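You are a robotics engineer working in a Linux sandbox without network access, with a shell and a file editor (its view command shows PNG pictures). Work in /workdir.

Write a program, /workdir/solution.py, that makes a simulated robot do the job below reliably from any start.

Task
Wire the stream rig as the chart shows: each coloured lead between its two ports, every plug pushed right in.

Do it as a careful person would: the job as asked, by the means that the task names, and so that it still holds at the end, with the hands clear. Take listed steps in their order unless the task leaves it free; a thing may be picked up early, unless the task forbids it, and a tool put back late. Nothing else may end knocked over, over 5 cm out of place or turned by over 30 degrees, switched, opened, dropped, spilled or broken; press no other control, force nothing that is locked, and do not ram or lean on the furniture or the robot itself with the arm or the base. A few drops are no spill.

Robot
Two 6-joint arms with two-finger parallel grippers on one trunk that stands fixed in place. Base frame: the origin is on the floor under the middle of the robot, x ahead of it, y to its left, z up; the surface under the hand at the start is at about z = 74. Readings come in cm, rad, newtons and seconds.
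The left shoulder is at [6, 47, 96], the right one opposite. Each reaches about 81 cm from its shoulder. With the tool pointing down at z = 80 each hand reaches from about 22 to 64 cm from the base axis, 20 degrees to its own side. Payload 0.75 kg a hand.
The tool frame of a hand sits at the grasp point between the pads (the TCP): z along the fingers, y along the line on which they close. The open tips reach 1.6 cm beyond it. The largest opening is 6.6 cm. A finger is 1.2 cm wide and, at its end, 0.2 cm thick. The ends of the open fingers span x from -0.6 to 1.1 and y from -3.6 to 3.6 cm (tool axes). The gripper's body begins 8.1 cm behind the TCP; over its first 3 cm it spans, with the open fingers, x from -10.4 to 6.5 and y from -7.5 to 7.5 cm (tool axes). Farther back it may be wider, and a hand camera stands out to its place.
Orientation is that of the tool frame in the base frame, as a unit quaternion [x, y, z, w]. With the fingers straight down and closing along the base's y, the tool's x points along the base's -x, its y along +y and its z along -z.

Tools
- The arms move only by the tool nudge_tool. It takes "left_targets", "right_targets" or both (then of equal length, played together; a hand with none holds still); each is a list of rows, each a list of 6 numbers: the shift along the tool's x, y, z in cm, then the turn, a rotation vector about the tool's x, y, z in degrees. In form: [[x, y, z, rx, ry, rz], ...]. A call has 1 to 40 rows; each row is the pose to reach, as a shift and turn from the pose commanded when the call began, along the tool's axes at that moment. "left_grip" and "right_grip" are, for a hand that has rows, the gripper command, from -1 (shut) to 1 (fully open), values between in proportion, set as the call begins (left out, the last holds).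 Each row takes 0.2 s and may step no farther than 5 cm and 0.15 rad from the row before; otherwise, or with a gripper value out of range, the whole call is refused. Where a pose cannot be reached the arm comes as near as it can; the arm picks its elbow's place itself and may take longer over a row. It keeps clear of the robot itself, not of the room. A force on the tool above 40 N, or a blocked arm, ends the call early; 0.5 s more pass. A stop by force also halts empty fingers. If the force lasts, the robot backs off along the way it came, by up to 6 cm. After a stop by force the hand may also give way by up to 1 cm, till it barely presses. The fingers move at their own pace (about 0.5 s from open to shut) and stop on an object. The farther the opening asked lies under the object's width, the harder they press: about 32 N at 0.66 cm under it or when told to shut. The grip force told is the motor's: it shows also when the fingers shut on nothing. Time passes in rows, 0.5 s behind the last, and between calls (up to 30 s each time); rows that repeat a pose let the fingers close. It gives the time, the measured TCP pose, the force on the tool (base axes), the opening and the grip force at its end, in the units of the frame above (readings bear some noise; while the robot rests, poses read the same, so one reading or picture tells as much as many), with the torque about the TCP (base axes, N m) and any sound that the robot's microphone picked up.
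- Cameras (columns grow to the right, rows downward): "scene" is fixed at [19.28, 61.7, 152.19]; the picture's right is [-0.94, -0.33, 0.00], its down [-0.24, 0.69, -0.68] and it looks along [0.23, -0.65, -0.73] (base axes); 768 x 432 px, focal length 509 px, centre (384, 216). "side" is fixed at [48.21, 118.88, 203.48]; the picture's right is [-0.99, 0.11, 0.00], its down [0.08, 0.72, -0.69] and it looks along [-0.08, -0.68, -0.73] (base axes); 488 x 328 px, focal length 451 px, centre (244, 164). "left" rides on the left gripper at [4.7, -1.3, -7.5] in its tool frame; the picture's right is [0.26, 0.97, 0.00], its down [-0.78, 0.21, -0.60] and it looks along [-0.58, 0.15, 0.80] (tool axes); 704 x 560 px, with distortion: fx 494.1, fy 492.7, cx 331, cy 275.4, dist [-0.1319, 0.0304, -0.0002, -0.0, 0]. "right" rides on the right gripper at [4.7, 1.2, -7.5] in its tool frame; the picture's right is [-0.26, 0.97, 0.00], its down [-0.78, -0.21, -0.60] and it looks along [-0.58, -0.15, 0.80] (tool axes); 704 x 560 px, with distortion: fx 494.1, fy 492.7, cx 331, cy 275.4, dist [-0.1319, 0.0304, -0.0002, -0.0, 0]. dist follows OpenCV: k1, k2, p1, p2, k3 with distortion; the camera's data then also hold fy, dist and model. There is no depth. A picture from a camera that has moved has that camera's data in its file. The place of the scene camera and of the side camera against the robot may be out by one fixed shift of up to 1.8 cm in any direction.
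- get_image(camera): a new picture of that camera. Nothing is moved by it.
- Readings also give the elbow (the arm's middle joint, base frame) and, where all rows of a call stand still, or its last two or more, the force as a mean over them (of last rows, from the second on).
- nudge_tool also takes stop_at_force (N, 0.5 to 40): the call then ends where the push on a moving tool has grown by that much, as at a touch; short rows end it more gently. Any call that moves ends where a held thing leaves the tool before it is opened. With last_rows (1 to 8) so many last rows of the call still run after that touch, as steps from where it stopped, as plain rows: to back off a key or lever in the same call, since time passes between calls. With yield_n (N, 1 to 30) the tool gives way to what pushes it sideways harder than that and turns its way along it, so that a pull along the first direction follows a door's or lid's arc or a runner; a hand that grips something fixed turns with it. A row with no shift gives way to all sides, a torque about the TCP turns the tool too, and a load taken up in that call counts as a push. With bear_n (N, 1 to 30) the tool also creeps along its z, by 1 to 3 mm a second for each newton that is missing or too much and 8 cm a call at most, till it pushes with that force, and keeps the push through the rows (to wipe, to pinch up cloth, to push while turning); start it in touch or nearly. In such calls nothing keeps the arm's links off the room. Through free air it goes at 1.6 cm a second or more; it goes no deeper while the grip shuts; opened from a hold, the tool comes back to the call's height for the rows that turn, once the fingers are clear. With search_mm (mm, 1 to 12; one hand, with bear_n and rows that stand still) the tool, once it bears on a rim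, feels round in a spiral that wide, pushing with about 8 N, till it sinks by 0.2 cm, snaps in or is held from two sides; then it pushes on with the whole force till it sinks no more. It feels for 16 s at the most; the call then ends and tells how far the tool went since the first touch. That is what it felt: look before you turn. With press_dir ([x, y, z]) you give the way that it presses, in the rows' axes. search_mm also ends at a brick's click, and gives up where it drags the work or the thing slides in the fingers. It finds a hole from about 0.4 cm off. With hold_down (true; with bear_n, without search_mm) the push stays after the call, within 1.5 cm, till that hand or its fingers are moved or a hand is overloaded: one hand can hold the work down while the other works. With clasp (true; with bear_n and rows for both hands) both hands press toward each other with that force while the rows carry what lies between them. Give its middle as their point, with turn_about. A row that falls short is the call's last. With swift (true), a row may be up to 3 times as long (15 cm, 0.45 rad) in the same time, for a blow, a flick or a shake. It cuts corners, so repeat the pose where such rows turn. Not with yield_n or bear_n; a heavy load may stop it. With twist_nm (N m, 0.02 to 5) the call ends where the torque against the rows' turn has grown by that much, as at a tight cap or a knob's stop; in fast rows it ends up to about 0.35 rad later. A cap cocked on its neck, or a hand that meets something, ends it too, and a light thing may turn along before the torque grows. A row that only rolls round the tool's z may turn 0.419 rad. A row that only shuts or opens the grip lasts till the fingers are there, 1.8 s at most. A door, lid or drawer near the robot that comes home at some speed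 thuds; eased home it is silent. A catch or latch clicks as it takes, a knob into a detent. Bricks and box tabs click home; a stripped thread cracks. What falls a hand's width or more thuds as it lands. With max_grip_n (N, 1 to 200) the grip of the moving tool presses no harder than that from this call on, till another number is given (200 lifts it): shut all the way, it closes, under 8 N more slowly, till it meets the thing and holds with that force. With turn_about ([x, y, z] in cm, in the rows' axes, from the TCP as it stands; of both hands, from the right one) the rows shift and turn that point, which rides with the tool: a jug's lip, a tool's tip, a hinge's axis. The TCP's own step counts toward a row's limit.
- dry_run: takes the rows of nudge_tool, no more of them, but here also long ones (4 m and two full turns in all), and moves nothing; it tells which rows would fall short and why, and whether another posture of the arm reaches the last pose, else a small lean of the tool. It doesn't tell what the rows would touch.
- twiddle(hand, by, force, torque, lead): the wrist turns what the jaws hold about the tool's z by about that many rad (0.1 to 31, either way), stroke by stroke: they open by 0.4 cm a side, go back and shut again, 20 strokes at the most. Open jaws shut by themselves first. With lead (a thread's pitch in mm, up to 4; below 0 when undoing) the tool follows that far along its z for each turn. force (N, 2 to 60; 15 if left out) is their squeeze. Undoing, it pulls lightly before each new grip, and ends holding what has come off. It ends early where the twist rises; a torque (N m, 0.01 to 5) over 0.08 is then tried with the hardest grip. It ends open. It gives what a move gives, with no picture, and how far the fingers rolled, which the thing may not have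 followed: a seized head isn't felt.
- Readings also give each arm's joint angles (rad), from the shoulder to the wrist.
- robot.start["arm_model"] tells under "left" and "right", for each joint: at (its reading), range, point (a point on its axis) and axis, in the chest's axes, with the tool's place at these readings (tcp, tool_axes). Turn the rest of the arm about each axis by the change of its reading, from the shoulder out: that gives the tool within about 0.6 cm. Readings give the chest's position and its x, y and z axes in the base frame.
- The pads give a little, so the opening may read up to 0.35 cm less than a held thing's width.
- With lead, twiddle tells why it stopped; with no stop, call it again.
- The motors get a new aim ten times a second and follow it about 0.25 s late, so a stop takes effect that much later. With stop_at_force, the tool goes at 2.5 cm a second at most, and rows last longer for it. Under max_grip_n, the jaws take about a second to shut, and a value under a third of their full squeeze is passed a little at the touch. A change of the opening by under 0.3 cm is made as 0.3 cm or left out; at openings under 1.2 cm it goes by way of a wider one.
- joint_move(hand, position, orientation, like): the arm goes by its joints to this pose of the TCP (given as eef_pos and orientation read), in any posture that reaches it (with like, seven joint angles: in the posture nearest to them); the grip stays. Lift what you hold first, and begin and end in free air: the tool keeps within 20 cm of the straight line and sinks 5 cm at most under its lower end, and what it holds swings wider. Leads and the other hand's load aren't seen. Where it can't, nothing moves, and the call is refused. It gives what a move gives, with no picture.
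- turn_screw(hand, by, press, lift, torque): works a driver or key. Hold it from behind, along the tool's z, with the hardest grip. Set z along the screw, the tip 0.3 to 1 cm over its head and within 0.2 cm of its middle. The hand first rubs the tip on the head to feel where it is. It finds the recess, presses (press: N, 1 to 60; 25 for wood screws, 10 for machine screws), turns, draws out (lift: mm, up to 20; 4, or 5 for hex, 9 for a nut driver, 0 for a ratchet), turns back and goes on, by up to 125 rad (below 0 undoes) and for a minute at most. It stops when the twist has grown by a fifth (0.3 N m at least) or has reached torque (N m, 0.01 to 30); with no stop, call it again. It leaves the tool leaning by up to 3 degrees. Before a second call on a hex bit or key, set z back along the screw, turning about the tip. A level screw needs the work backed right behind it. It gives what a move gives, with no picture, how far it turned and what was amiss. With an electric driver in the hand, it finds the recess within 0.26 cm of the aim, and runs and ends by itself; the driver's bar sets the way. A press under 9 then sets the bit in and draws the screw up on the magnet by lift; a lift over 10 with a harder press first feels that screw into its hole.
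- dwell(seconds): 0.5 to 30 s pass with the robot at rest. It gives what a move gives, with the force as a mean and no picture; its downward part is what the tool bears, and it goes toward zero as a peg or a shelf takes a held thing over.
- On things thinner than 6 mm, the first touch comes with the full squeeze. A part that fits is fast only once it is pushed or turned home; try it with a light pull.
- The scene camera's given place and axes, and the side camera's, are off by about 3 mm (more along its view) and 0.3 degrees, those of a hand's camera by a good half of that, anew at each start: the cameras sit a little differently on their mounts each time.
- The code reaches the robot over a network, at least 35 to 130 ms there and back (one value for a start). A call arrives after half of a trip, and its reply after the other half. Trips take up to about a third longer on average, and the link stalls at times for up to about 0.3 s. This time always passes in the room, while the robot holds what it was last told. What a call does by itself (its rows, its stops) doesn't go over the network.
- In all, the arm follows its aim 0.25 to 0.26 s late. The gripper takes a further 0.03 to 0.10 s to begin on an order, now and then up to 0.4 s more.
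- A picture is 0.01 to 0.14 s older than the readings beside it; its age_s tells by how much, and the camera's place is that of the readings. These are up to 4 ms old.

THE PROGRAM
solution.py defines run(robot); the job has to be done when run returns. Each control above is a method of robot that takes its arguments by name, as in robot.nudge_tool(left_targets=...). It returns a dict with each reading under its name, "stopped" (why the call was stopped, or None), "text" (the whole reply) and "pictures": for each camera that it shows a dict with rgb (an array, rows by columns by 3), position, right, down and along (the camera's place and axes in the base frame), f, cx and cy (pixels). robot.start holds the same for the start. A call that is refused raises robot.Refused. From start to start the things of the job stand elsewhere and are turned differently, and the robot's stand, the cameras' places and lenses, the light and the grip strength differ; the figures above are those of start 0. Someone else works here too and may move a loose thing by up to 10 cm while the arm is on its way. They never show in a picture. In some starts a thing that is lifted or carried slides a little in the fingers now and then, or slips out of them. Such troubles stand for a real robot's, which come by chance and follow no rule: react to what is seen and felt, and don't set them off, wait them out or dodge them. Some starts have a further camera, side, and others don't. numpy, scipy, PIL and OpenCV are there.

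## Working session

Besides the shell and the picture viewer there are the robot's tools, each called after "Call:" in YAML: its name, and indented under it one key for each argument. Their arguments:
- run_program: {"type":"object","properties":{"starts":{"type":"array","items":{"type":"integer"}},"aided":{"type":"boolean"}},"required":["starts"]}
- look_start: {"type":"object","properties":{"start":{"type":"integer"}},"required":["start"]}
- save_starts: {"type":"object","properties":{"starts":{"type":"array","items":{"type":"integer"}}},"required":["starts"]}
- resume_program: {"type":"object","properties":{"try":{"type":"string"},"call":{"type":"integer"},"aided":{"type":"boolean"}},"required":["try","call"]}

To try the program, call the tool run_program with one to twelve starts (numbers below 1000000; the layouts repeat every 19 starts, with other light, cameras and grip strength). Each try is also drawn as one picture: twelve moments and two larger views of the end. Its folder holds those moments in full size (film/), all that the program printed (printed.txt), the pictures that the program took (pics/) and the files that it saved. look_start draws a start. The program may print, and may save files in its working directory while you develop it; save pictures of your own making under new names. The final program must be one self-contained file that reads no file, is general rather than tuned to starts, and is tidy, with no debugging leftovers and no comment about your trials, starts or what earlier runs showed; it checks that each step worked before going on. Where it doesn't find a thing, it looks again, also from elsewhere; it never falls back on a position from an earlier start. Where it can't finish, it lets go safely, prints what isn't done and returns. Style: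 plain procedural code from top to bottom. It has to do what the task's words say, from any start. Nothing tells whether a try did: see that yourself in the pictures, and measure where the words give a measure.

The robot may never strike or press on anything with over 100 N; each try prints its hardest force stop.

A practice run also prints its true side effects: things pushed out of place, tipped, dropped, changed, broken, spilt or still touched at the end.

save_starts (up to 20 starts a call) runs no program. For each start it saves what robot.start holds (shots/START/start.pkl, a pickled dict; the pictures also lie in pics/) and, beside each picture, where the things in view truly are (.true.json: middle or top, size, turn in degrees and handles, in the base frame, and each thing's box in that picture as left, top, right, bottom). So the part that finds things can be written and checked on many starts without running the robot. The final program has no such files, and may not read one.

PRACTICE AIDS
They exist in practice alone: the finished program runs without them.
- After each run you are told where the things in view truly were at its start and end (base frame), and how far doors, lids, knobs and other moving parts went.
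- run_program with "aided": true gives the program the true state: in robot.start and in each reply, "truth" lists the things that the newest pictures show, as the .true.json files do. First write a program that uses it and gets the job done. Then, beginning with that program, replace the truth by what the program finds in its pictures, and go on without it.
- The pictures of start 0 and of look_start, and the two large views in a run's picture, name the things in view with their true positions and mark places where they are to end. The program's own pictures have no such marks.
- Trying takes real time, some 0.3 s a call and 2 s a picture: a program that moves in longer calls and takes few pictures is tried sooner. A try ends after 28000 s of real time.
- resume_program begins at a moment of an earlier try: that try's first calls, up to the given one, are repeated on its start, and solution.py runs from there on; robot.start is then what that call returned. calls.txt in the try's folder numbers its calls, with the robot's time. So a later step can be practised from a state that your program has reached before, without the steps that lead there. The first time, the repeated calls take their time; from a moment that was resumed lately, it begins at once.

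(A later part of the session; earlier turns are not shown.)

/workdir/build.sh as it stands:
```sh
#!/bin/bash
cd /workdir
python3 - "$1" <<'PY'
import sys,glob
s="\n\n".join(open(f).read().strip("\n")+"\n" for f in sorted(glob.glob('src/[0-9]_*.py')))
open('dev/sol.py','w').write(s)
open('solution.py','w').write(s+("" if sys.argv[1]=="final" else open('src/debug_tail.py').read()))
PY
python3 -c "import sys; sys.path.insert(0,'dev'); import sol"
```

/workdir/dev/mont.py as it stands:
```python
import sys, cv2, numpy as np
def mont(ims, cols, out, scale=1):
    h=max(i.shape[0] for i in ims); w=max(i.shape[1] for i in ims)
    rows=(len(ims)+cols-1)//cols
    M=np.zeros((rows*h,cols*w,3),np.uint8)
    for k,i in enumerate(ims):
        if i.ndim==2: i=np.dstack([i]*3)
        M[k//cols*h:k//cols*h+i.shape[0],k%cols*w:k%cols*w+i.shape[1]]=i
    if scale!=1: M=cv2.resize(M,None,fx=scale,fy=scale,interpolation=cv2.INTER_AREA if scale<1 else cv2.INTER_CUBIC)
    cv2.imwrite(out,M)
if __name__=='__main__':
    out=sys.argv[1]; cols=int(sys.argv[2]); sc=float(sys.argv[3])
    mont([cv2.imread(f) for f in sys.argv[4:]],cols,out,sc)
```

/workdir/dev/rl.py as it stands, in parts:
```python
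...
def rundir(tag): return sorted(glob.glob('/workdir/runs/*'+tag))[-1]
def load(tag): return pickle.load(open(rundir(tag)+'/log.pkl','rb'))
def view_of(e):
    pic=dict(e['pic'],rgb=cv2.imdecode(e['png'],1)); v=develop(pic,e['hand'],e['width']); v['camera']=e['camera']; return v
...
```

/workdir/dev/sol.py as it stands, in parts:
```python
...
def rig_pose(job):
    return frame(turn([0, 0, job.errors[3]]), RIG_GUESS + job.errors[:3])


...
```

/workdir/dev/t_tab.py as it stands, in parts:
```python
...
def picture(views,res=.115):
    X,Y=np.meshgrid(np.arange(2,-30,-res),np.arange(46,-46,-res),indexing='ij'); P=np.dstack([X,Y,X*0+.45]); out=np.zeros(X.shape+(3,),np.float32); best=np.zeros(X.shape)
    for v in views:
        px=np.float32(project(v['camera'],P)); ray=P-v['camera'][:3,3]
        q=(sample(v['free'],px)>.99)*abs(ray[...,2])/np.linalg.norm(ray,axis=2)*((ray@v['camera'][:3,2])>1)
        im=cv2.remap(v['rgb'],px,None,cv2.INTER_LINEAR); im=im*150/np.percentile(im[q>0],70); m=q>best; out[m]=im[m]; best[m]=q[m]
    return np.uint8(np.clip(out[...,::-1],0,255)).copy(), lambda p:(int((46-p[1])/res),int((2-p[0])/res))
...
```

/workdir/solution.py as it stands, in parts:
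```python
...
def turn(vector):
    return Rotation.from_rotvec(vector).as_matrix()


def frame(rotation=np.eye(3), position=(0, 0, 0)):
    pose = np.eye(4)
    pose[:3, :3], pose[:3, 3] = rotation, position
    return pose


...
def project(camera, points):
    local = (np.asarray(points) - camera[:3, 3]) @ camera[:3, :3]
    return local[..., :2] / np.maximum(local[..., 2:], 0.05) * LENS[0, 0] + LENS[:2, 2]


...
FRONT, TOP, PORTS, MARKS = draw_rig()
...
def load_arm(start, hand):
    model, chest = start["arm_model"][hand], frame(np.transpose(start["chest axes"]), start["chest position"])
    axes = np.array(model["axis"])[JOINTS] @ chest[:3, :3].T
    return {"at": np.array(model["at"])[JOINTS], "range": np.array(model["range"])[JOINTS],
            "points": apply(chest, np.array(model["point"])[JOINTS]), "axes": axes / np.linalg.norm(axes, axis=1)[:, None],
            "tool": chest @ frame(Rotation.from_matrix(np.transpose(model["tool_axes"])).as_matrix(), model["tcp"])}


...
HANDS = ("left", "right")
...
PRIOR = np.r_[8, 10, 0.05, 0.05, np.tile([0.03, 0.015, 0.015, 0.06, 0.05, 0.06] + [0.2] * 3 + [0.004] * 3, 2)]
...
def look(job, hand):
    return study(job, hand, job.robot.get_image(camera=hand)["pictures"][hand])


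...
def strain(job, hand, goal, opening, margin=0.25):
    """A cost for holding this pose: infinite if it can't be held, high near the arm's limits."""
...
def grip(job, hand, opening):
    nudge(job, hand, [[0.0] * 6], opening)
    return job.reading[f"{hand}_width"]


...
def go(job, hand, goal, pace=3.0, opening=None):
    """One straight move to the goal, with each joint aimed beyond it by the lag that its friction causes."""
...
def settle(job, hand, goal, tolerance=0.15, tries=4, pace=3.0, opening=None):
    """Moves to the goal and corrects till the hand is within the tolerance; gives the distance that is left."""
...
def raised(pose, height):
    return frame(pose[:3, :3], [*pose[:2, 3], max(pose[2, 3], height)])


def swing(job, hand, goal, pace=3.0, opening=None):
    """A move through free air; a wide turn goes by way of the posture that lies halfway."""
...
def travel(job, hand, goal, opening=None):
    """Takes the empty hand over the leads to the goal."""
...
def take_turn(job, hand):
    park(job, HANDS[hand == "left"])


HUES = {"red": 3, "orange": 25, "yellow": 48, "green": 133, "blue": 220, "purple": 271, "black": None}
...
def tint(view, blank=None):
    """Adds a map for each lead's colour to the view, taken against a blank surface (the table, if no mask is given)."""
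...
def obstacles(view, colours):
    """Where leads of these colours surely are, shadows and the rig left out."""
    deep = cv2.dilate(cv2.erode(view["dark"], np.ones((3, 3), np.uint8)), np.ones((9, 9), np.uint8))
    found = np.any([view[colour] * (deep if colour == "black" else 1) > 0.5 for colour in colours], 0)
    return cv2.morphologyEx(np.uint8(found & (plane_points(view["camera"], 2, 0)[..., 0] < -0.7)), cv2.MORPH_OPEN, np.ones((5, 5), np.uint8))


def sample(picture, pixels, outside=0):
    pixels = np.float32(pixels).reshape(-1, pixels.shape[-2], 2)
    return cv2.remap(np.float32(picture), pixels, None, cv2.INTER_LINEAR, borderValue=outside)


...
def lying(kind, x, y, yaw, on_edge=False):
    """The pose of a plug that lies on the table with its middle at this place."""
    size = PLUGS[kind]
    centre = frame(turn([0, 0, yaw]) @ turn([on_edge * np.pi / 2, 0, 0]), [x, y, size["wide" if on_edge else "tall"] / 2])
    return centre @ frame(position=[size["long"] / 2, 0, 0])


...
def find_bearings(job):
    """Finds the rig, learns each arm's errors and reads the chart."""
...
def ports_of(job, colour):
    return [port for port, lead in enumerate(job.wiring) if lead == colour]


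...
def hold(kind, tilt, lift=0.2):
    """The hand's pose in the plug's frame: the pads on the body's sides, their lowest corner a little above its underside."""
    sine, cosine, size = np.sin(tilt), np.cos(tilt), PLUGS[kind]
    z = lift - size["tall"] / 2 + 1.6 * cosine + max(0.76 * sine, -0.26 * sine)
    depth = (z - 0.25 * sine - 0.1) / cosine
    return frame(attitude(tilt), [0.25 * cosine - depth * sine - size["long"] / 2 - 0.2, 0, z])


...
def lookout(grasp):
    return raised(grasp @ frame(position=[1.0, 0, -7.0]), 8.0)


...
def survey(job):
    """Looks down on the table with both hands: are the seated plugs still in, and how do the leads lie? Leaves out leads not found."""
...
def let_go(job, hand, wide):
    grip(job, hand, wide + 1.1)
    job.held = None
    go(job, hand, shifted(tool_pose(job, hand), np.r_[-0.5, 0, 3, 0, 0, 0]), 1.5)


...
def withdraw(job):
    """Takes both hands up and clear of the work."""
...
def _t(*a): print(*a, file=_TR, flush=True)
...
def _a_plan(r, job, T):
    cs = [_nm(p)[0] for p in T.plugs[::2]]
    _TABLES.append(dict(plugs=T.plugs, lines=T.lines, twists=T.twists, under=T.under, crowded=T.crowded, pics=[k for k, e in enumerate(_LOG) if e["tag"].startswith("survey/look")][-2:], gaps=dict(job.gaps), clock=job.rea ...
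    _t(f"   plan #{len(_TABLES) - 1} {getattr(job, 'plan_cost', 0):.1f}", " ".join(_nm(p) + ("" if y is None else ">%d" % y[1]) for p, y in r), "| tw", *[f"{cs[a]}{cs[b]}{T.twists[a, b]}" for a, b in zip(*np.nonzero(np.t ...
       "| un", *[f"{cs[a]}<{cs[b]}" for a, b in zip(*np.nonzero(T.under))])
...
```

```bash
cd /workdir/dev; cat tb.py | head -30; python3 tb.py 020_start0:0,2,6,11,13,15,19,27
```

```text
from t_tab import *
# usage: tb.py TAG:k ...   top-down mosaics of survey k
ims=[]; cache={}
for a in sys.argv[1:]:
    tag,ks=a.split(':')
    L=load(tag); T=pickle.load(open(rundir(tag)+'/tables.pkl','rb'))
    for k in ks.split(','):
        t=T[int(k)]; views=[view_of(L[i]) for i in t['pics']]; im,px=picture(views,float(os.environ.get('RES',.115)))
        if os.environ.get('LINES'):
            for c,(line,_) in t['lines'].items(): cv2.polylines(im,[np.int32([px(p) for p in line[1:-1]])],False,(255,255,255),1)
            for a,b in itertools.combinations(t['lines'],2):
                for sg,top,real,at in crossings(t['lines'][a],t['lines'][b]):
                    if real: cv2.circle(im,px(at),8,BGR[a if top else b],2)
        cv2.putText(im,tag[4:]+' #'+k,(3,im.shape[0]-6),0,.6,(0,255,255),2); ims.append(im)
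mont(ims,2 if len(ims)>1 else 1,'/workdir/view/a.png',1)
```

View /workdir/view/a.png

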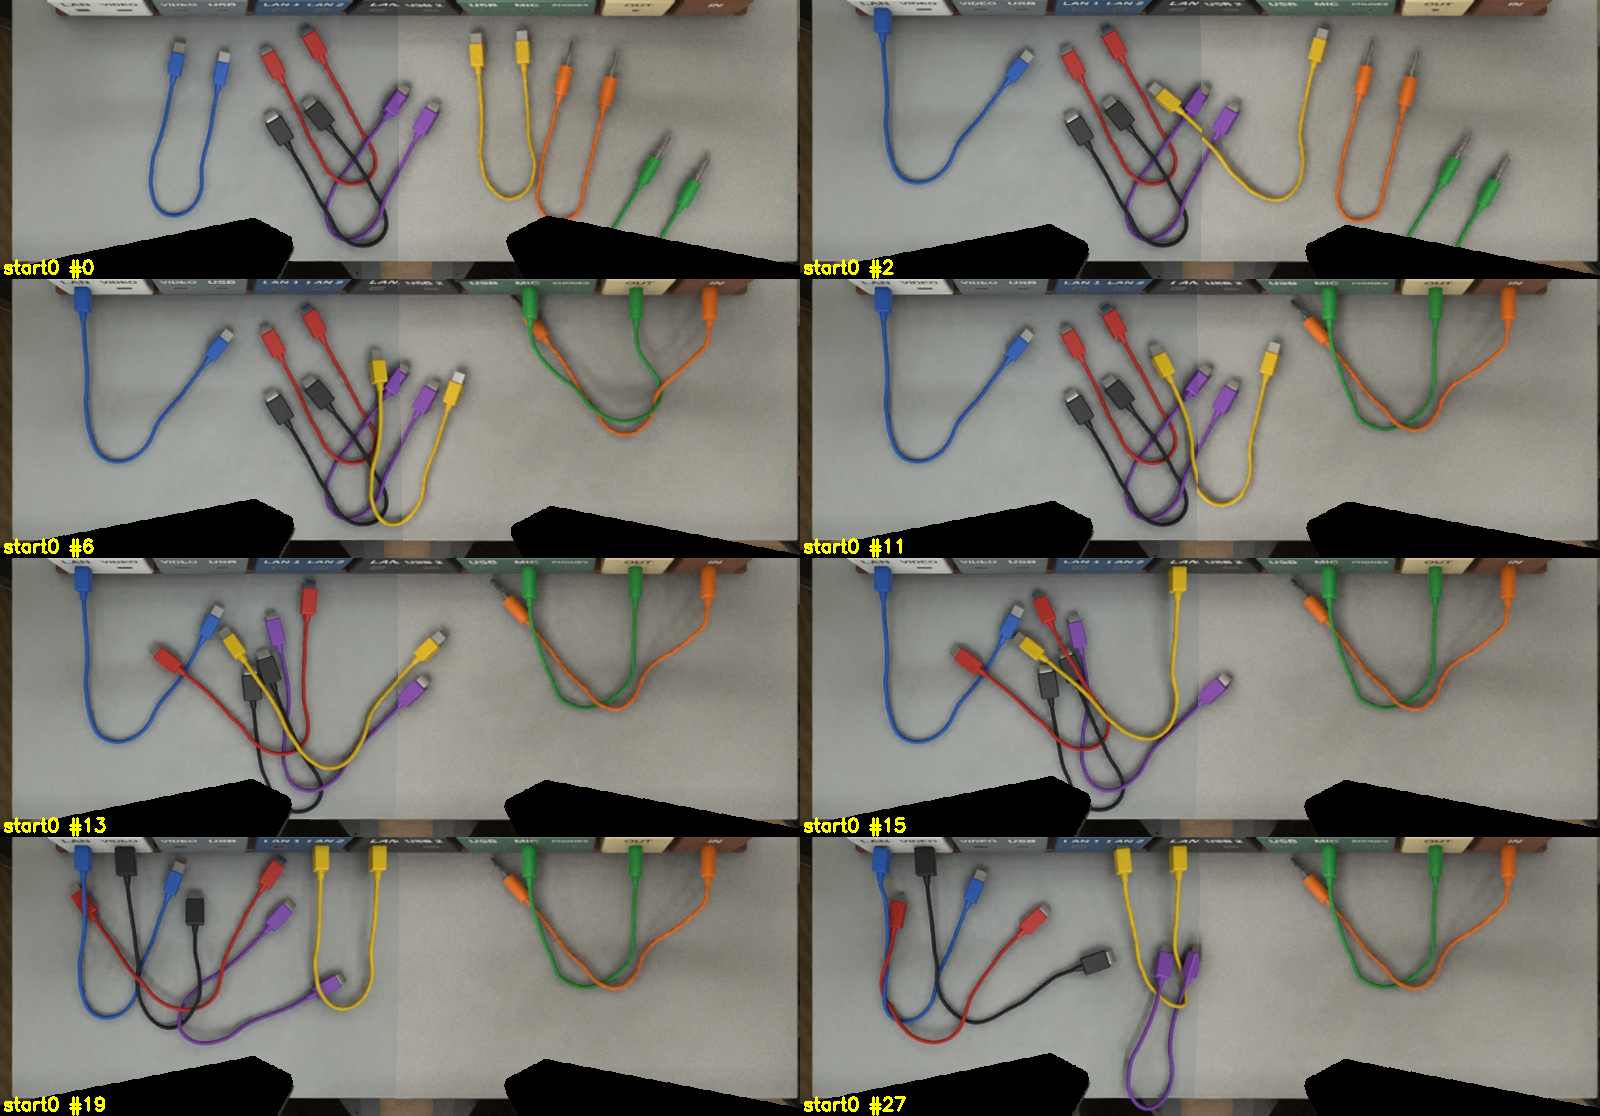

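```bash
cd /workdir; cp solution.py old/sol_020.py; cat > dev/exp4.py <<'EOF'

def find_pinch(view, colour, spot, course):
    """The place and direction near this spot at which the cable lies freest."""
    u, v = np.meshgrid(*[np.arange(-45, 46) * 0.1] * 2, indexing="ij")
    pixels = project(view["camera"], np.dstack([spot[0] + u, spot[1] + v, np.full(u.shape, 0.3)]))
    own, others = sample(obstacles(view, [colour]), pixels), sample(obstacles(view, set(HUES) - {colour}), pixels)
    best, near = (-np.inf, None), np.s_[30:61, 30:61]
    for yaw in course + np.arange(-6, 7) * 0.1:
        ahead, across = abs(u * np.cos(yaw) + v * np.sin(yaw))[near], abs(v * np.cos(yaw) - u * np.sin(yaw))[near]
        core, zone = (ahead < 1) & (across < 0.25), (ahead < 0.9) & (across < 1.2)
        flank = zone & (across > 0.4)
        score = (cv2.filter2D(own, -1, np.float32(core / core.sum() - 2 * flank / flank.sum())) - 4 * cv2.filter2D(others, -1, np.float32(zone / zone.sum()))
                 - 0.1 * np.hypot(u, v) - 9 * (np.hypot(u, v) > 3))
        k = score.argmax()
        best = max(best, (score.flat[k], (spot[0] + u.flat[k], spot[1] + v.flat[k], yaw)), key=lambda option: option[0])
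    return best


def carry(job, table, colour, offset, snap):
    line = table.lines[colour][0][2:-2]
    ends = (line[0] + line[-1]) / 2
    apex = np.linalg.norm(line - ends, axis=1).argmax()
    axis = np.arctan2(*(ends - line[apex])[::-1])
    goal = np.array([-24, np.mean([PORTS[p]["y"] for p in ports_of(job, colour)])])
    motion = frame(turn([0, 0, -axis]), [*goal, 0]) @ frame(position=[*-line[apex], 0])
    k = apex + offset
    (x, y), course = line[k], np.arctan2(*(line[k - 3] - line[k + 3])[::-1])
    best = (np.inf,)
    for yaw in (course, course + np.pi):
        for hand in HANDS:
            for tilt in np.radians([0, 15, 30]):
                grasp = lying("JACK", x, y, yaw) @ hold("JACK", tilt, 0.0)
                end = motion @ grasp
                cost = 4 * tilt + abs((yaw + np.pi) % (2 * np.pi) - np.pi) + sum(strain(job, hand, pose, 2) for pose in (grasp, lookout(grasp), raised(grasp, 26), end, raised(frame(position=[13, 0, 0]) @ end, 26)))
                best = min(best, (cost, hand, tilt, yaw, grasp), key=lambda o: o[0])
    if len(best) == 1:
        return _t("no reach", colour)
    _, hand, tilt, yaw, grasp = best
    _t(f"== {job.reading['clock']:.0f}s carry", colour, hand, tilt, line[k], np.degrees(yaw), "axis", np.degrees(axis), "len", len(line) * .2, np.linalg.norm(ends - line[apex]))
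    take_turn(job, hand)
    travel(job, hand, lookout(grasp), 6.6)
    score, (x, y, yaw) = find_pinch(tint(look(job, hand)), colour, line[k], yaw)
    _t("   pinch", score, x, y, np.degrees(yaw))
    grasp = lying("JACK", x, y, yaw) @ hold("JACK", tilt, -0.05)
    settle(job, hand, raised(grasp, grasp[2, 3] + 2), 0.2, 2, opening=1.7)
    settle(job, hand, grasp, 0.2, 2, 1.2)
    width = grip(job, hand, 0)
    _t("   width", width)
    try:
        if width > 0.2:
            go(job, hand, raised(grasp, 10), 2.0); snap()
            go(job, hand, raised(grasp, 26), 2.0); snap()
            end = motion @ grasp
            swing(job, hand, raised(frame(position=[12, 0, 0]) @ end, 26), 2.0); snap()
            go(job, hand, raised(frame(position=[10, 0, 0]) @ end, 17), 2.0); snap()
            go(job, hand, raised(frame(position=[4, 0, 0]) @ end, 10), 2.0)
            go(job, hand, raised(end, end[2, 3] + 0.6), 2.0)
    finally:
        let_go(job, hand, 0.7)


def _main(robot):
    job = SimpleNamespace(robot=robot, reading=robot.start, arms={hand: load_arm(robot.start, hand) for hand in HANDS},
                          lag={hand: np.zeros(6) for hand in HANDS}, errors=np.zeros(28), doubt=np.diag(PRIOR ** 2), sightings=[],
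                          wiring=None, gaps={}, checked=set(), loose={}, blanks=[], held=None, misses=Counter(), shifts=Counter(), searches=0)
    find_bearings(job)
    shots = []
    def snap():
        shots.append(robot.get_image(camera="scene")["pictures"]["scene"])
    for colour, offset in (("black", 0), ("yellow", 0), ("purple", 0), ("red", 15), ("orange", -20), (None, 0)):
        table = survey(job)
        _a_plan([], job, table)
        if colour in table.lines:
            try:
                carry(job, table, colour, offset, snap if colour in ("black", "purple", "red") else lambda: 0)
            except Amiss:
                pass
    pickle.dump(shots, open("shots.pkl", "wb"))
    withdraw(job)
EOF
./build.sh dbg; cat dev/exp4.py >> solution.py
```

```text
(no output)
```

Call:
run_program:
  starts: [0,1,2]

```text
start 0: the program ran to its end; ended at 168 s after 110 calls; force stops 0; side effects: none; picture: runs/021_start0/film.png
truly, at the start (base frame, cm): blue lead middle [37.8, 27.3, 74.3]; blue plug middle [48.5, 27.7, 74.7], turned -102.0 degrees; blue plug middle [47.5, 22.6, 74.7], turned -102.0 degrees; red lead middle [40.6, 9.5, 74.4]; red plug middle [48.3, 16.6, 74.5], turned -61.0 degrees; red plug middle [50.5, 11.9, 74.5], turned -60.0 degrees; black lead middle [33.3, 8.4, 74.6]; black plug middle [40.7, 15.9, 74.6], turned -58.0 degrees; black plug middle [42.4, 11.4, 74.7], turned -51.0 degrees; purple lead middle [34.3, 6.1, 74.5]; purple plug middle [43.9, 2.6, 74.6], turned -126.0 degrees; purple plug middle [41.9, -1.0, 74.6], turned -119.0 degrees; yellow lead middle [39.6, -10.2, 74.3]; yellow plug middle [49.6, -7.0, 74.7], turned -87.0 degrees; yellow plug middle [49.9, -12.1, 74.7], turned -87.0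 degrees; orange lead middle [36.6, -17.0, 74.3]
truly, at the end (base frame, cm): blue lead middle [37.8, 27.3, 74.3]; blue plug middle [48.5, 27.7, 74.7], turned -102.0 degrees; blue plug middle [47.5, 22.5, 74.7], turned -102.0 degrees; red lead middle [40.7, -0.8, 74.5]; red plug middle [41.4, 9.3, 74.6], turned -174.0 degrees; red plug middle [43.5, 7.9, 74.7], turned 148.0 degrees; black lead middle [35.9, 29.4, 74.6]; black plug middle [46.3, 31.6, 74.7], turned -94.0 degrees; black plug middle [45.0, 24.8, 74.7], turned -97.0 degrees; purple lead middle [33.5, -6.6, 74.9]; purple plug middle [40.9, -4.3, 75.1], turned -102.0 degrees; purple plug middle [44.8, -13.3, 74.5], turned -106.0 degrees; yellow lead middle [44.0, 0.7, 74.7]; yellow plug middle [43.5, 11.5, 75.0], turned -14.0 degrees; yellow plug middle [50.8, 8.9, 74.7], turned -21.0 degrees; orange lead middle [35.8, -23.2, 74.4]
real 194s cpu 24s pics 26 rss 272

start 1: the program ran to its end; ended at 170 s after 112 calls; force stops 2, the hardest at 40 N; side effects: none; picture: runs/021_start1/film.png
truly, at the start (base frame, cm): blue lead middle [33.4, 28.0, 74.3]; blue plug middle [44.0, 26.2, 74.7], turned -114.0 degrees; blue plug middle [41.9, 21.4, 74.7], turned -114.0 degrees; red lead middle [34.5, 16.2, 74.3]; red plug middle [44.5, 13.5, 74.5], turned -120.0 degrees; red plug middle [41.9, 9.0, 74.5], turned -120.0 degrees; black lead middle [30.7, 0.1, 74.3]; black plug middle [40.4, 3.3, 74.6], turned -86.0 degrees; black plug middle [40.8, -1.9, 74.6], turned -86.0 degrees; purple lead middle [29.0, -11.3, 74.3]; purple plug middle [38.5, -7.1, 74.5], turned -81.0 degrees; purple plug middle [39.4, -12.3, 74.5], turned -81.0 degrees; yellow lead middle [30.2, -23.5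, 74.3]; yellow plug middle [38.7, -17.5, 74.7], turned -67.0 degrees; yellow plug middle [40.1, -21.1, 74.7], turned -63.0 degrees; orange lead middle [28.7, -33.0, 74.7]
truly, at the end (base frame, cm): blue lead middle [33.6, 28.0, 74.3]; blue plug middle [44.0, 26.2, 74.7], turned -114.0 degrees; blue plug middle [42.2, 21.4, 74.7], turned -115.0 degrees; red lead middle [31.4, 0.2, 74.7]; red plug middle [41.0, -1.0, 74.6], turned -115.0 degrees; red plug middle [41.1, -3.6, 74.6], turned -98.0 degrees; black lead middle [27.9, 18.2, 74.8]; black plug middle [38.7, 20.6, 74.8], turned -93.0 degrees; black plug middle [36.1, 12.1, 74.8], turned -101.0 degrees; purple lead middle [28.5, -11.0, 74.3]; purple plug middle [37.8, -7.2, 74.5], turned -84.0 degrees; purple plug middle [39.1, -12.3, 74.5], turned -84.0 degrees; yellow lead middle [31.1, -1.1, 74.3]; yellow plug middle [41.7, 1.3, 74.7], turned -94.0 degrees; yellow plug middle [40.6, -5.4, 74.7], turned -94.0 degrees; orange lead middle [28.7, -33.7, 74.7]
real 181s cpu 24s pics 27 rss 271

start 2: the program ran to its end; ended at 125 s after 91 calls; force stops 0; side effects: none; picture: runs/021_start2/film.png
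truly, at the start (base frame, cm): blue lead middle [34.5, 26.9, 74.3]; blue plug middle [45.0, 28.6, 74.7], turned -95.0 degrees; blue plug middle [44.6, 23.4, 74.7], turned -95.0 degrees; red lead middle [39.9, 16.7, 74.3]; red plug middle [50.3, 16.5, 74.5], turned -106.0 degrees; red plug middle [48.9, 11.5, 74.5], turned -106.0 degrees; black lead middle [39.3, 3.1, 74.3]; black plug middle [49.5, 3.5, 74.6], turned -103.0 degrees; black plug middle [48.4, -1.6, 74.6], turned -103.0 degrees; purple lead middle [33.9, -11.0, 74.3]; purple plug middle [44.1, -8.0, 74.5], turned -84.0 degrees; purple plug middle [43.9, -13.6, 74.8], turned -90.0 degrees; yellow lead middle [40.5, -16.6, 74.4]; yellow plug middle [50.7, -18.8, 74.7], turned -117.0 degrees; yellow plug middle [48.4, -23.5, 74.7], turned -117.0 degrees; orange lead middle [35.6, -32.0, 74.3]
truly, at the end (base frame, cm): blue lead middle [37.3, 28.1, 74.3]; blue plug middle [47.3, 29.0, 74.7], turned -102.0 degrees; blue plug middle [47.8, 24.7, 74.7], turned -97.0 degrees; red lead middle [39.9, 16.7, 74.3]; red plug middle [50.3, 16.5, 74.5], turned -106.0 degrees; red plug middle [48.9, 11.5, 74.5], turned -106.0 degrees; black lead middle [35.3, 20.4, 74.7]; black plug middle [44.6, 24.0, 75.3], turned -93.0 degrees; black plug middle [45.4, 15.8, 74.6], turned -94.0 degrees; purple lead middle [28.1, -16.7, 76.4]; purple plug middle [35.3, -12.9, 74.5], turned -85.0 degrees; purple plug middle [38.1, -19.6, 75.2], turned -83.0 degrees; yellow lead middle [50.2, -19.4, 79.2]; yellow plug middle [41.0, -17.1, 75.0], turned -90.0 degrees; yellow plug middle [41.2, -19.9, 75.0], turned -104.0 degrees; orange lead middle [35.8, -33.0, 74.3]
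real 154s cpu 23s pics 25 rss 273
```

```bash
cd /workdir/dev; for s in 0 1 2; do grep -E "==|pinch|width|AMISS|no reach|stopped" ../runs/021_start$s/trace.txt | cut -c1-170; echo; done; cat > t_shots.py <<'EOF'
from rl import *
ims=[]
for tag in sys.argv[1:]:
    for p in pickle.load(open(rundir(tag)+'/shots.pkl','rb')):
        ims.append(np.uint8(255*(p['rgb'][:,130:640,::-1]/255)**.7).copy())
mont(ims,4,'/workdir/view/b.png',.75)
EOF
python3 t_shots.py 021_start0; RES=.15 python3 tb.py 021_start0:1,2,3,4,5 021_start1:1,2,4 021_start2:1,3
```

```text
== 35s carry black left 0.0 [-25.86   2.95] 298.3976387332714 axis 31.63575361974592 len 31.0 13.631379464801721
   pinch 0.9186996130009774 -25.56257107026656 2.8503813246665657 292.66806078196316
   width 0.34
== 70s carry yellow left 0.5235987755982988 [-20.79 -12.63] 275.31533810270446 axis 3.950175927922984 len 32.0 14.272669739757111
   pinch 0.8148665332794189 -20.69185664512725 -12.626400826119395 269.58576015139624
   width 0.28
== 104s carry purple right 0.2617993877991494 [-26.35   5.82] 63.856045204007515 axis -24.253121001566512 len 31.6 14.144106011166556
   pinch 0.7785887030621651 -26.451592470234516 5.5231217535928225 69.58562315531576
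   width 0.34
no reach red
== 137s carry orange right 0.0 [-20.34 -15.84] -5.3640970767565825 axis -12.252624199266345 len 29.6 13.267231826175601
   pinch 0.7971240782737732 -20.336114519041747 -15.735478779671237 0.3654808745516505
   width 0.28

== 35s carry black left 0.0 [-24.29   6.89] 280.9285915843921 axis 6.8600735069963745 len 31.0 13.740269728463506
   pinch 0.9578697681427002 -24.28830892032362 6.8911245260463065 286.6581695357003
   width 0.36
== 70s carry yellow right 0.2617993877991494 [-24.24 -18.67] 118.93353103504104 axis 26.900402126580687 len 32.0 14.264622636408072
   pinch 0.7956246042251587 -24.335078431777028 -18.674362020370655 118.93353103504104
      85.1 r carry/grip [-24.2  -18.77   1.88] [119.   0.  15.] F [1. 1. 2.] w 0.33 stopped in row 1 (right hand): the force on the tool passed its limit at 40 N (t 
   width 0.33
== 107s carry purple right 0.0 [-26.05  -5.03] 286.6658679871536 axis 12.023252133138206 len 31.6 14.05864032380504
   pinch 0.012154605388641326 -26.05450687890092 -3.428285409592029 252.28840027930423
   width 0.0
== 124s carry red left 0.2617993877991494 [-19.07  25.49] 302.7395997704557 axis -33.5324160062 len 31.6 14.033118288582546
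   pinch 0.7041935445050684 -19.372724134330266 26.78736969535744 268.36213206260635
   width 0.33
== 156s carry orange right 0.0 [-24.37 -24.07] 8.830243131499026 axis 10.02953700233669 len 30.0 13.110683555543758
   pinch 0.7928508124315364 -24.468044671694706 -24.173020352788956 8.830243131499026
      164.9 r carry/settle/go [-24.37 -24.21   1.68] [ 9. -0.  0.] F [-1. -2.  7.] w 1.71 stopped in row 2 (right hand): the force on the tool passed its limit at 40 N (t
!! AMISS stopped in row 2 (right hand): the force on the tool passed its limit at 40 N (the readings are from after the stop); the commanded pose is now the measured one

== 36s carry black left 0.0 [-20.66  12.34] 76.72086444544385 axis -12.058400442118867 len 31.0 13.820512875101763
   pinch 0.8453140163421631 -20.555140217001586 12.34446541862251 76.72086444544385
   width 0.26
no reach yellow
== 63s carry purple right 0.0 [-26.43  -3.19] 271.394932456346 axis 1.2528927482211203 len 31.6 14.197603315735385
   pinch 0.7996066717167977 -26.326804564240618 -3.4926851869526967 288.5836663102707
   width 0.26
no reach red
== 93s carry orange right 0.0 [-22.26 -22.09] 20.10316490818991 axis 9.09086487849067 len 29.6 13.154635250873683
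   pinch 0.8069670104980469 -22.360294523066948 -22.085440983360076 20.10316490818991
   width 0.3
```

View /workdir/view/b.png

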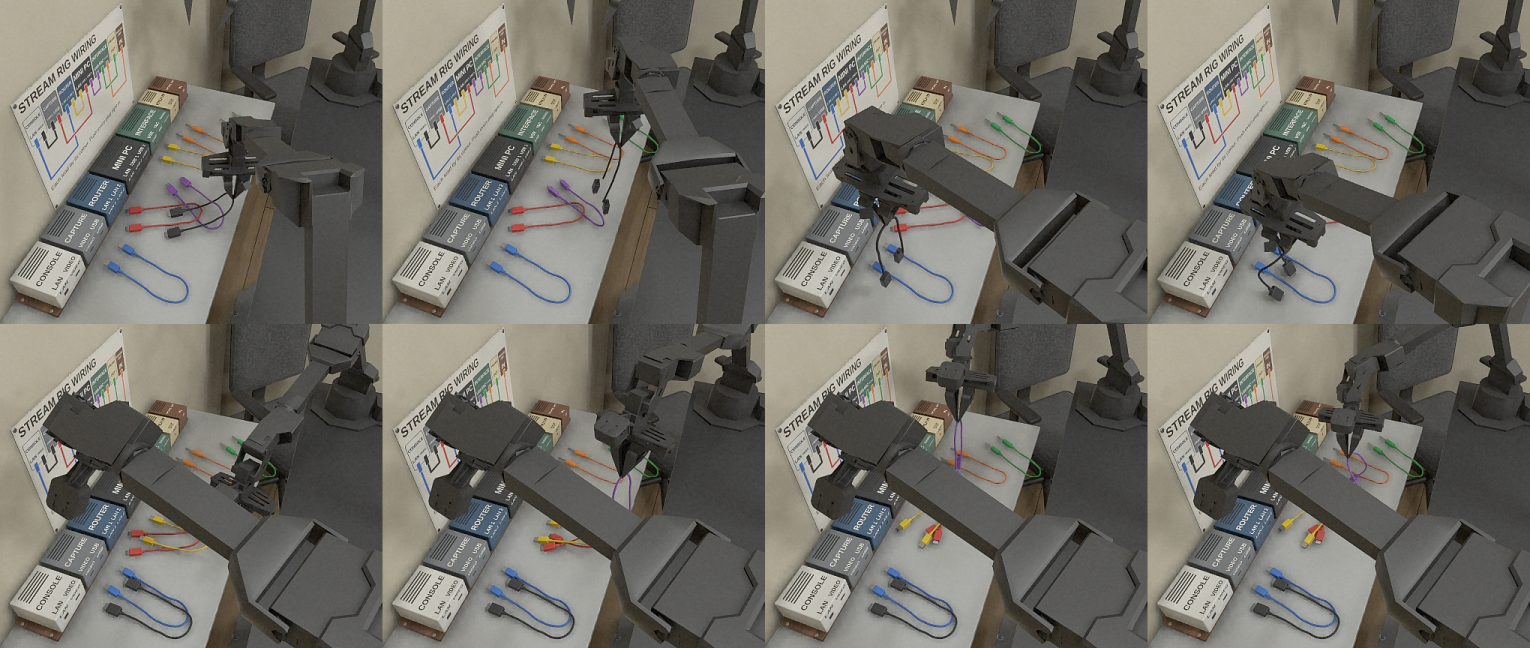

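View /workdir/view/a.png

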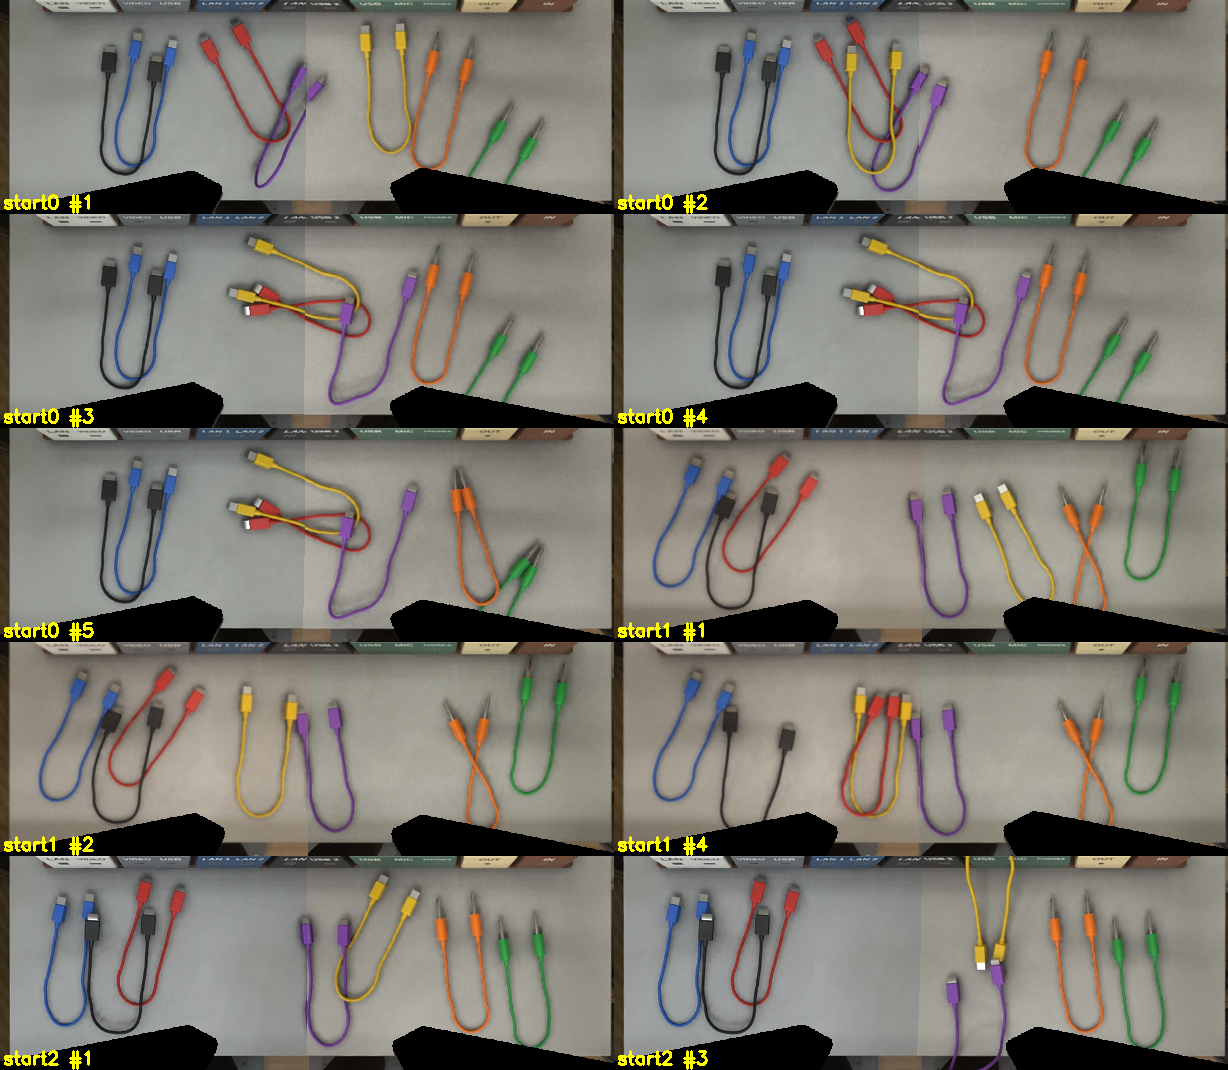

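```bash
cd /workdir/dev; cat t_tab.py | head -40; cat t_pl.py | head -30
```

```text
from rl import *
import time,os,itertools
WIR='blue black black red blue yellow yellow red purple purple green orange green orange'.split()
BGR=dict(blue=(255,120,0),black=(0,0,0),red=(0,0,255),yellow=(0,255,255),purple=(255,0,200),green=(0,200,0),orange=(0,140,255))
def picture(views,res=.115):
    X,Y=np.meshgrid(np.arange(2,-30,-res),np.arange(46,-46,-res),indexing='ij'); P=np.dstack([X,Y,X*0+.45]); out=np.zeros(X.shape+(3,),np.float32); best=np.zeros(X.shape)
    for v in views:
        px=np.float32(project(v['camera'],P)); ray=P-v['camera'][:3,3]
        q=(sample(v['free'],px)>.99)*abs(ray[...,2])/np.linalg.norm(ray,axis=2)*((ray@v['camera'][:3,2])>1)
        im=cv2.remap(v['rgb'],px,None,cv2.INTER_LINEAR); im=im*150/np.percentile(im[q>0],70); m=q>best; out[m]=im[m]; best[m]=q[m]
    return np.uint8(np.clip(out[...,::-1],0,255)).copy(), lambda p:(int((46-p[1])/res),int((2-p[0])/res))
if __name__=='__main__':
  ims=[]
  for s in sys.argv[1:]:
    new=glob.glob(f'/workdir/runs/018_start{s}')
    L=load(f'01[678]_start{s}'); views=[tint(view_of(L[k])) for k in ([10,11] if new else [2,4,6,8,12,15])]
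    t=time.time(); covers,seen=map_table(views,HUES); im,px=picture(views); courses={}; txt=''
    for c in HUES:
        kind=PORTS[WIR.index(c)]['kind']; fits=[f for v in views for f in find_plugs(v,c,kind)]; ps=best_plugs(fits,3)
        txt+=f" {c[:3]} "+','.join('%.2f%s'%(p['worth'],'E'*int(abs(p['pose'][2,2])<.5)) for p in ps); ps=sorted(ps[:2],key=lambda p:-middle(p)[1])
        if len(ps)<2: continue
        courses[c]=follow_cable(covers,seen,[p|{'root':tail(p)[:2]} for p in ps]); txt+='/%.0f'%np.linalg.norm(np.diff(courses[c][0][2:-2],axis=0),axis=1).sum()
        cv2.polylines(im,[np.int32([px(p) for p in courses[c][0][1:-1]])],False,(255,255,255),1)
    links=''
    for a,b in itertools.combinations(courses,2):
        cs=crossings(courses[a],courses[b])
        for sg,top,real,at in cs:
            if real: cv2.circle(im,px(at),8,BGR[a if top else b],2)
        if any(c[2] for c in cs) or sum(c[0] for c in cs): links+=f" {a[:3]}-{b[:3]}:{sum(c[0] for c in cs)}"
    print(s,'%.1fs'%(time.time()-t),txt,'|',links); cv2.putText(im,s,(3,20),0,.7,(0,255,255),2); ims.append(im)
  mont(ims,2,'/workdir/view/a.png',1)
from t_tab import *
from collections import Counter
import sol
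def state(s):
    f=f'/workdir/dev/cache_{s}.pkl'
    if os.path.exists(f) and not os.environ.get('RE'): return pickle.load(open(f,'rb'))
    new=glob.glob(f'/workdir/runs/018_start{s}')
    L=load(f'01[678]_start{s}'); views=[tint(view_of(L[k])) for k in ([10,11] if new else [2,4,6,8,12,15])]; plugs=[]
    for c in HUES:
        kind=PORTS[WIR.index(c)]['kind']; ps=sorted(best_plugs([f for v in views for f in find_plugs(v,c,kind)],2),key=lambda p:-middle(p)[1])
        if len(ps)==2: plugs+=[p|{'root':tail(p)[:2],'port':k} for p,k in zip(ps,[k for k in range(14) if WIR[k]==c])]
        else: print('missing',c)
    t=describe_table(views,plugs); t.covers=None; pickle.dump(t,open(f,'wb')); return t
jobs=pickle.load(open('/workdir/dev/jobs.pkl','rb'))
nm=lambda p:('K' if p['colour']=='black' else p['colour'][0].upper())+'lr'[p['port']!=WIR.index(p['colour'])]
for s in sys.argv[1:]:
    T=state(s); job=jobs[int(s)]; job.gaps={}; job.misses=Counter(); job.shifts=Counter(); t=time.time(); mv=plan(job,T)
    cs=[nm(p)[0] for p in T.plugs[::2]]
    print(s,"(%.0f,%.0f)"%tuple(rig_pose(job)[:2,3]),'%.1fs cost %.1f n %d'%(time.time()-t,job.plan_cost,len(mv)),' '.join(f"{nm(p)}{middle(p)[1]:.0f}" for p in sorted(T.plugs,key=lambda p:-middle(p)[1])),[f"{cs[a]}{cs[b]}{T.twists[a,b]}" for a,b in zip(*np.nonzero(np.triu(T.twists)))])
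    print('      ',' '.join(nm(p)+('' if y is None else '>%d'%y[1]) for p,y in mv))
```

```bash
cd /workdir/dev; cat > t_all.py <<'EOF'
from t_tab import *
jobs=pickle.load(open('/workdir/dev/jobs.pkl','rb')); ims=[]
for s in range(19):
    new=glob.glob(f'/workdir/runs/018_start{s}')
    L=load(f'01[678]_start{s}'); views=[view_of(L[k]) for k in ([10,11] if new else [2,4,6,8,12,15])]
    im,px=picture(views,.165); cv2.putText(im,"%d (%.0f,%.0f)"%(s,*rig_pose(jobs[s])[:2,3]),(3,im.shape[0]-6),0,.5,(0,255,255),2); ims.append(im)
mont(ims,3,'/workdir/view/a.png',1)
EOF
python3 t_all.py
```

```text
(no output)
```

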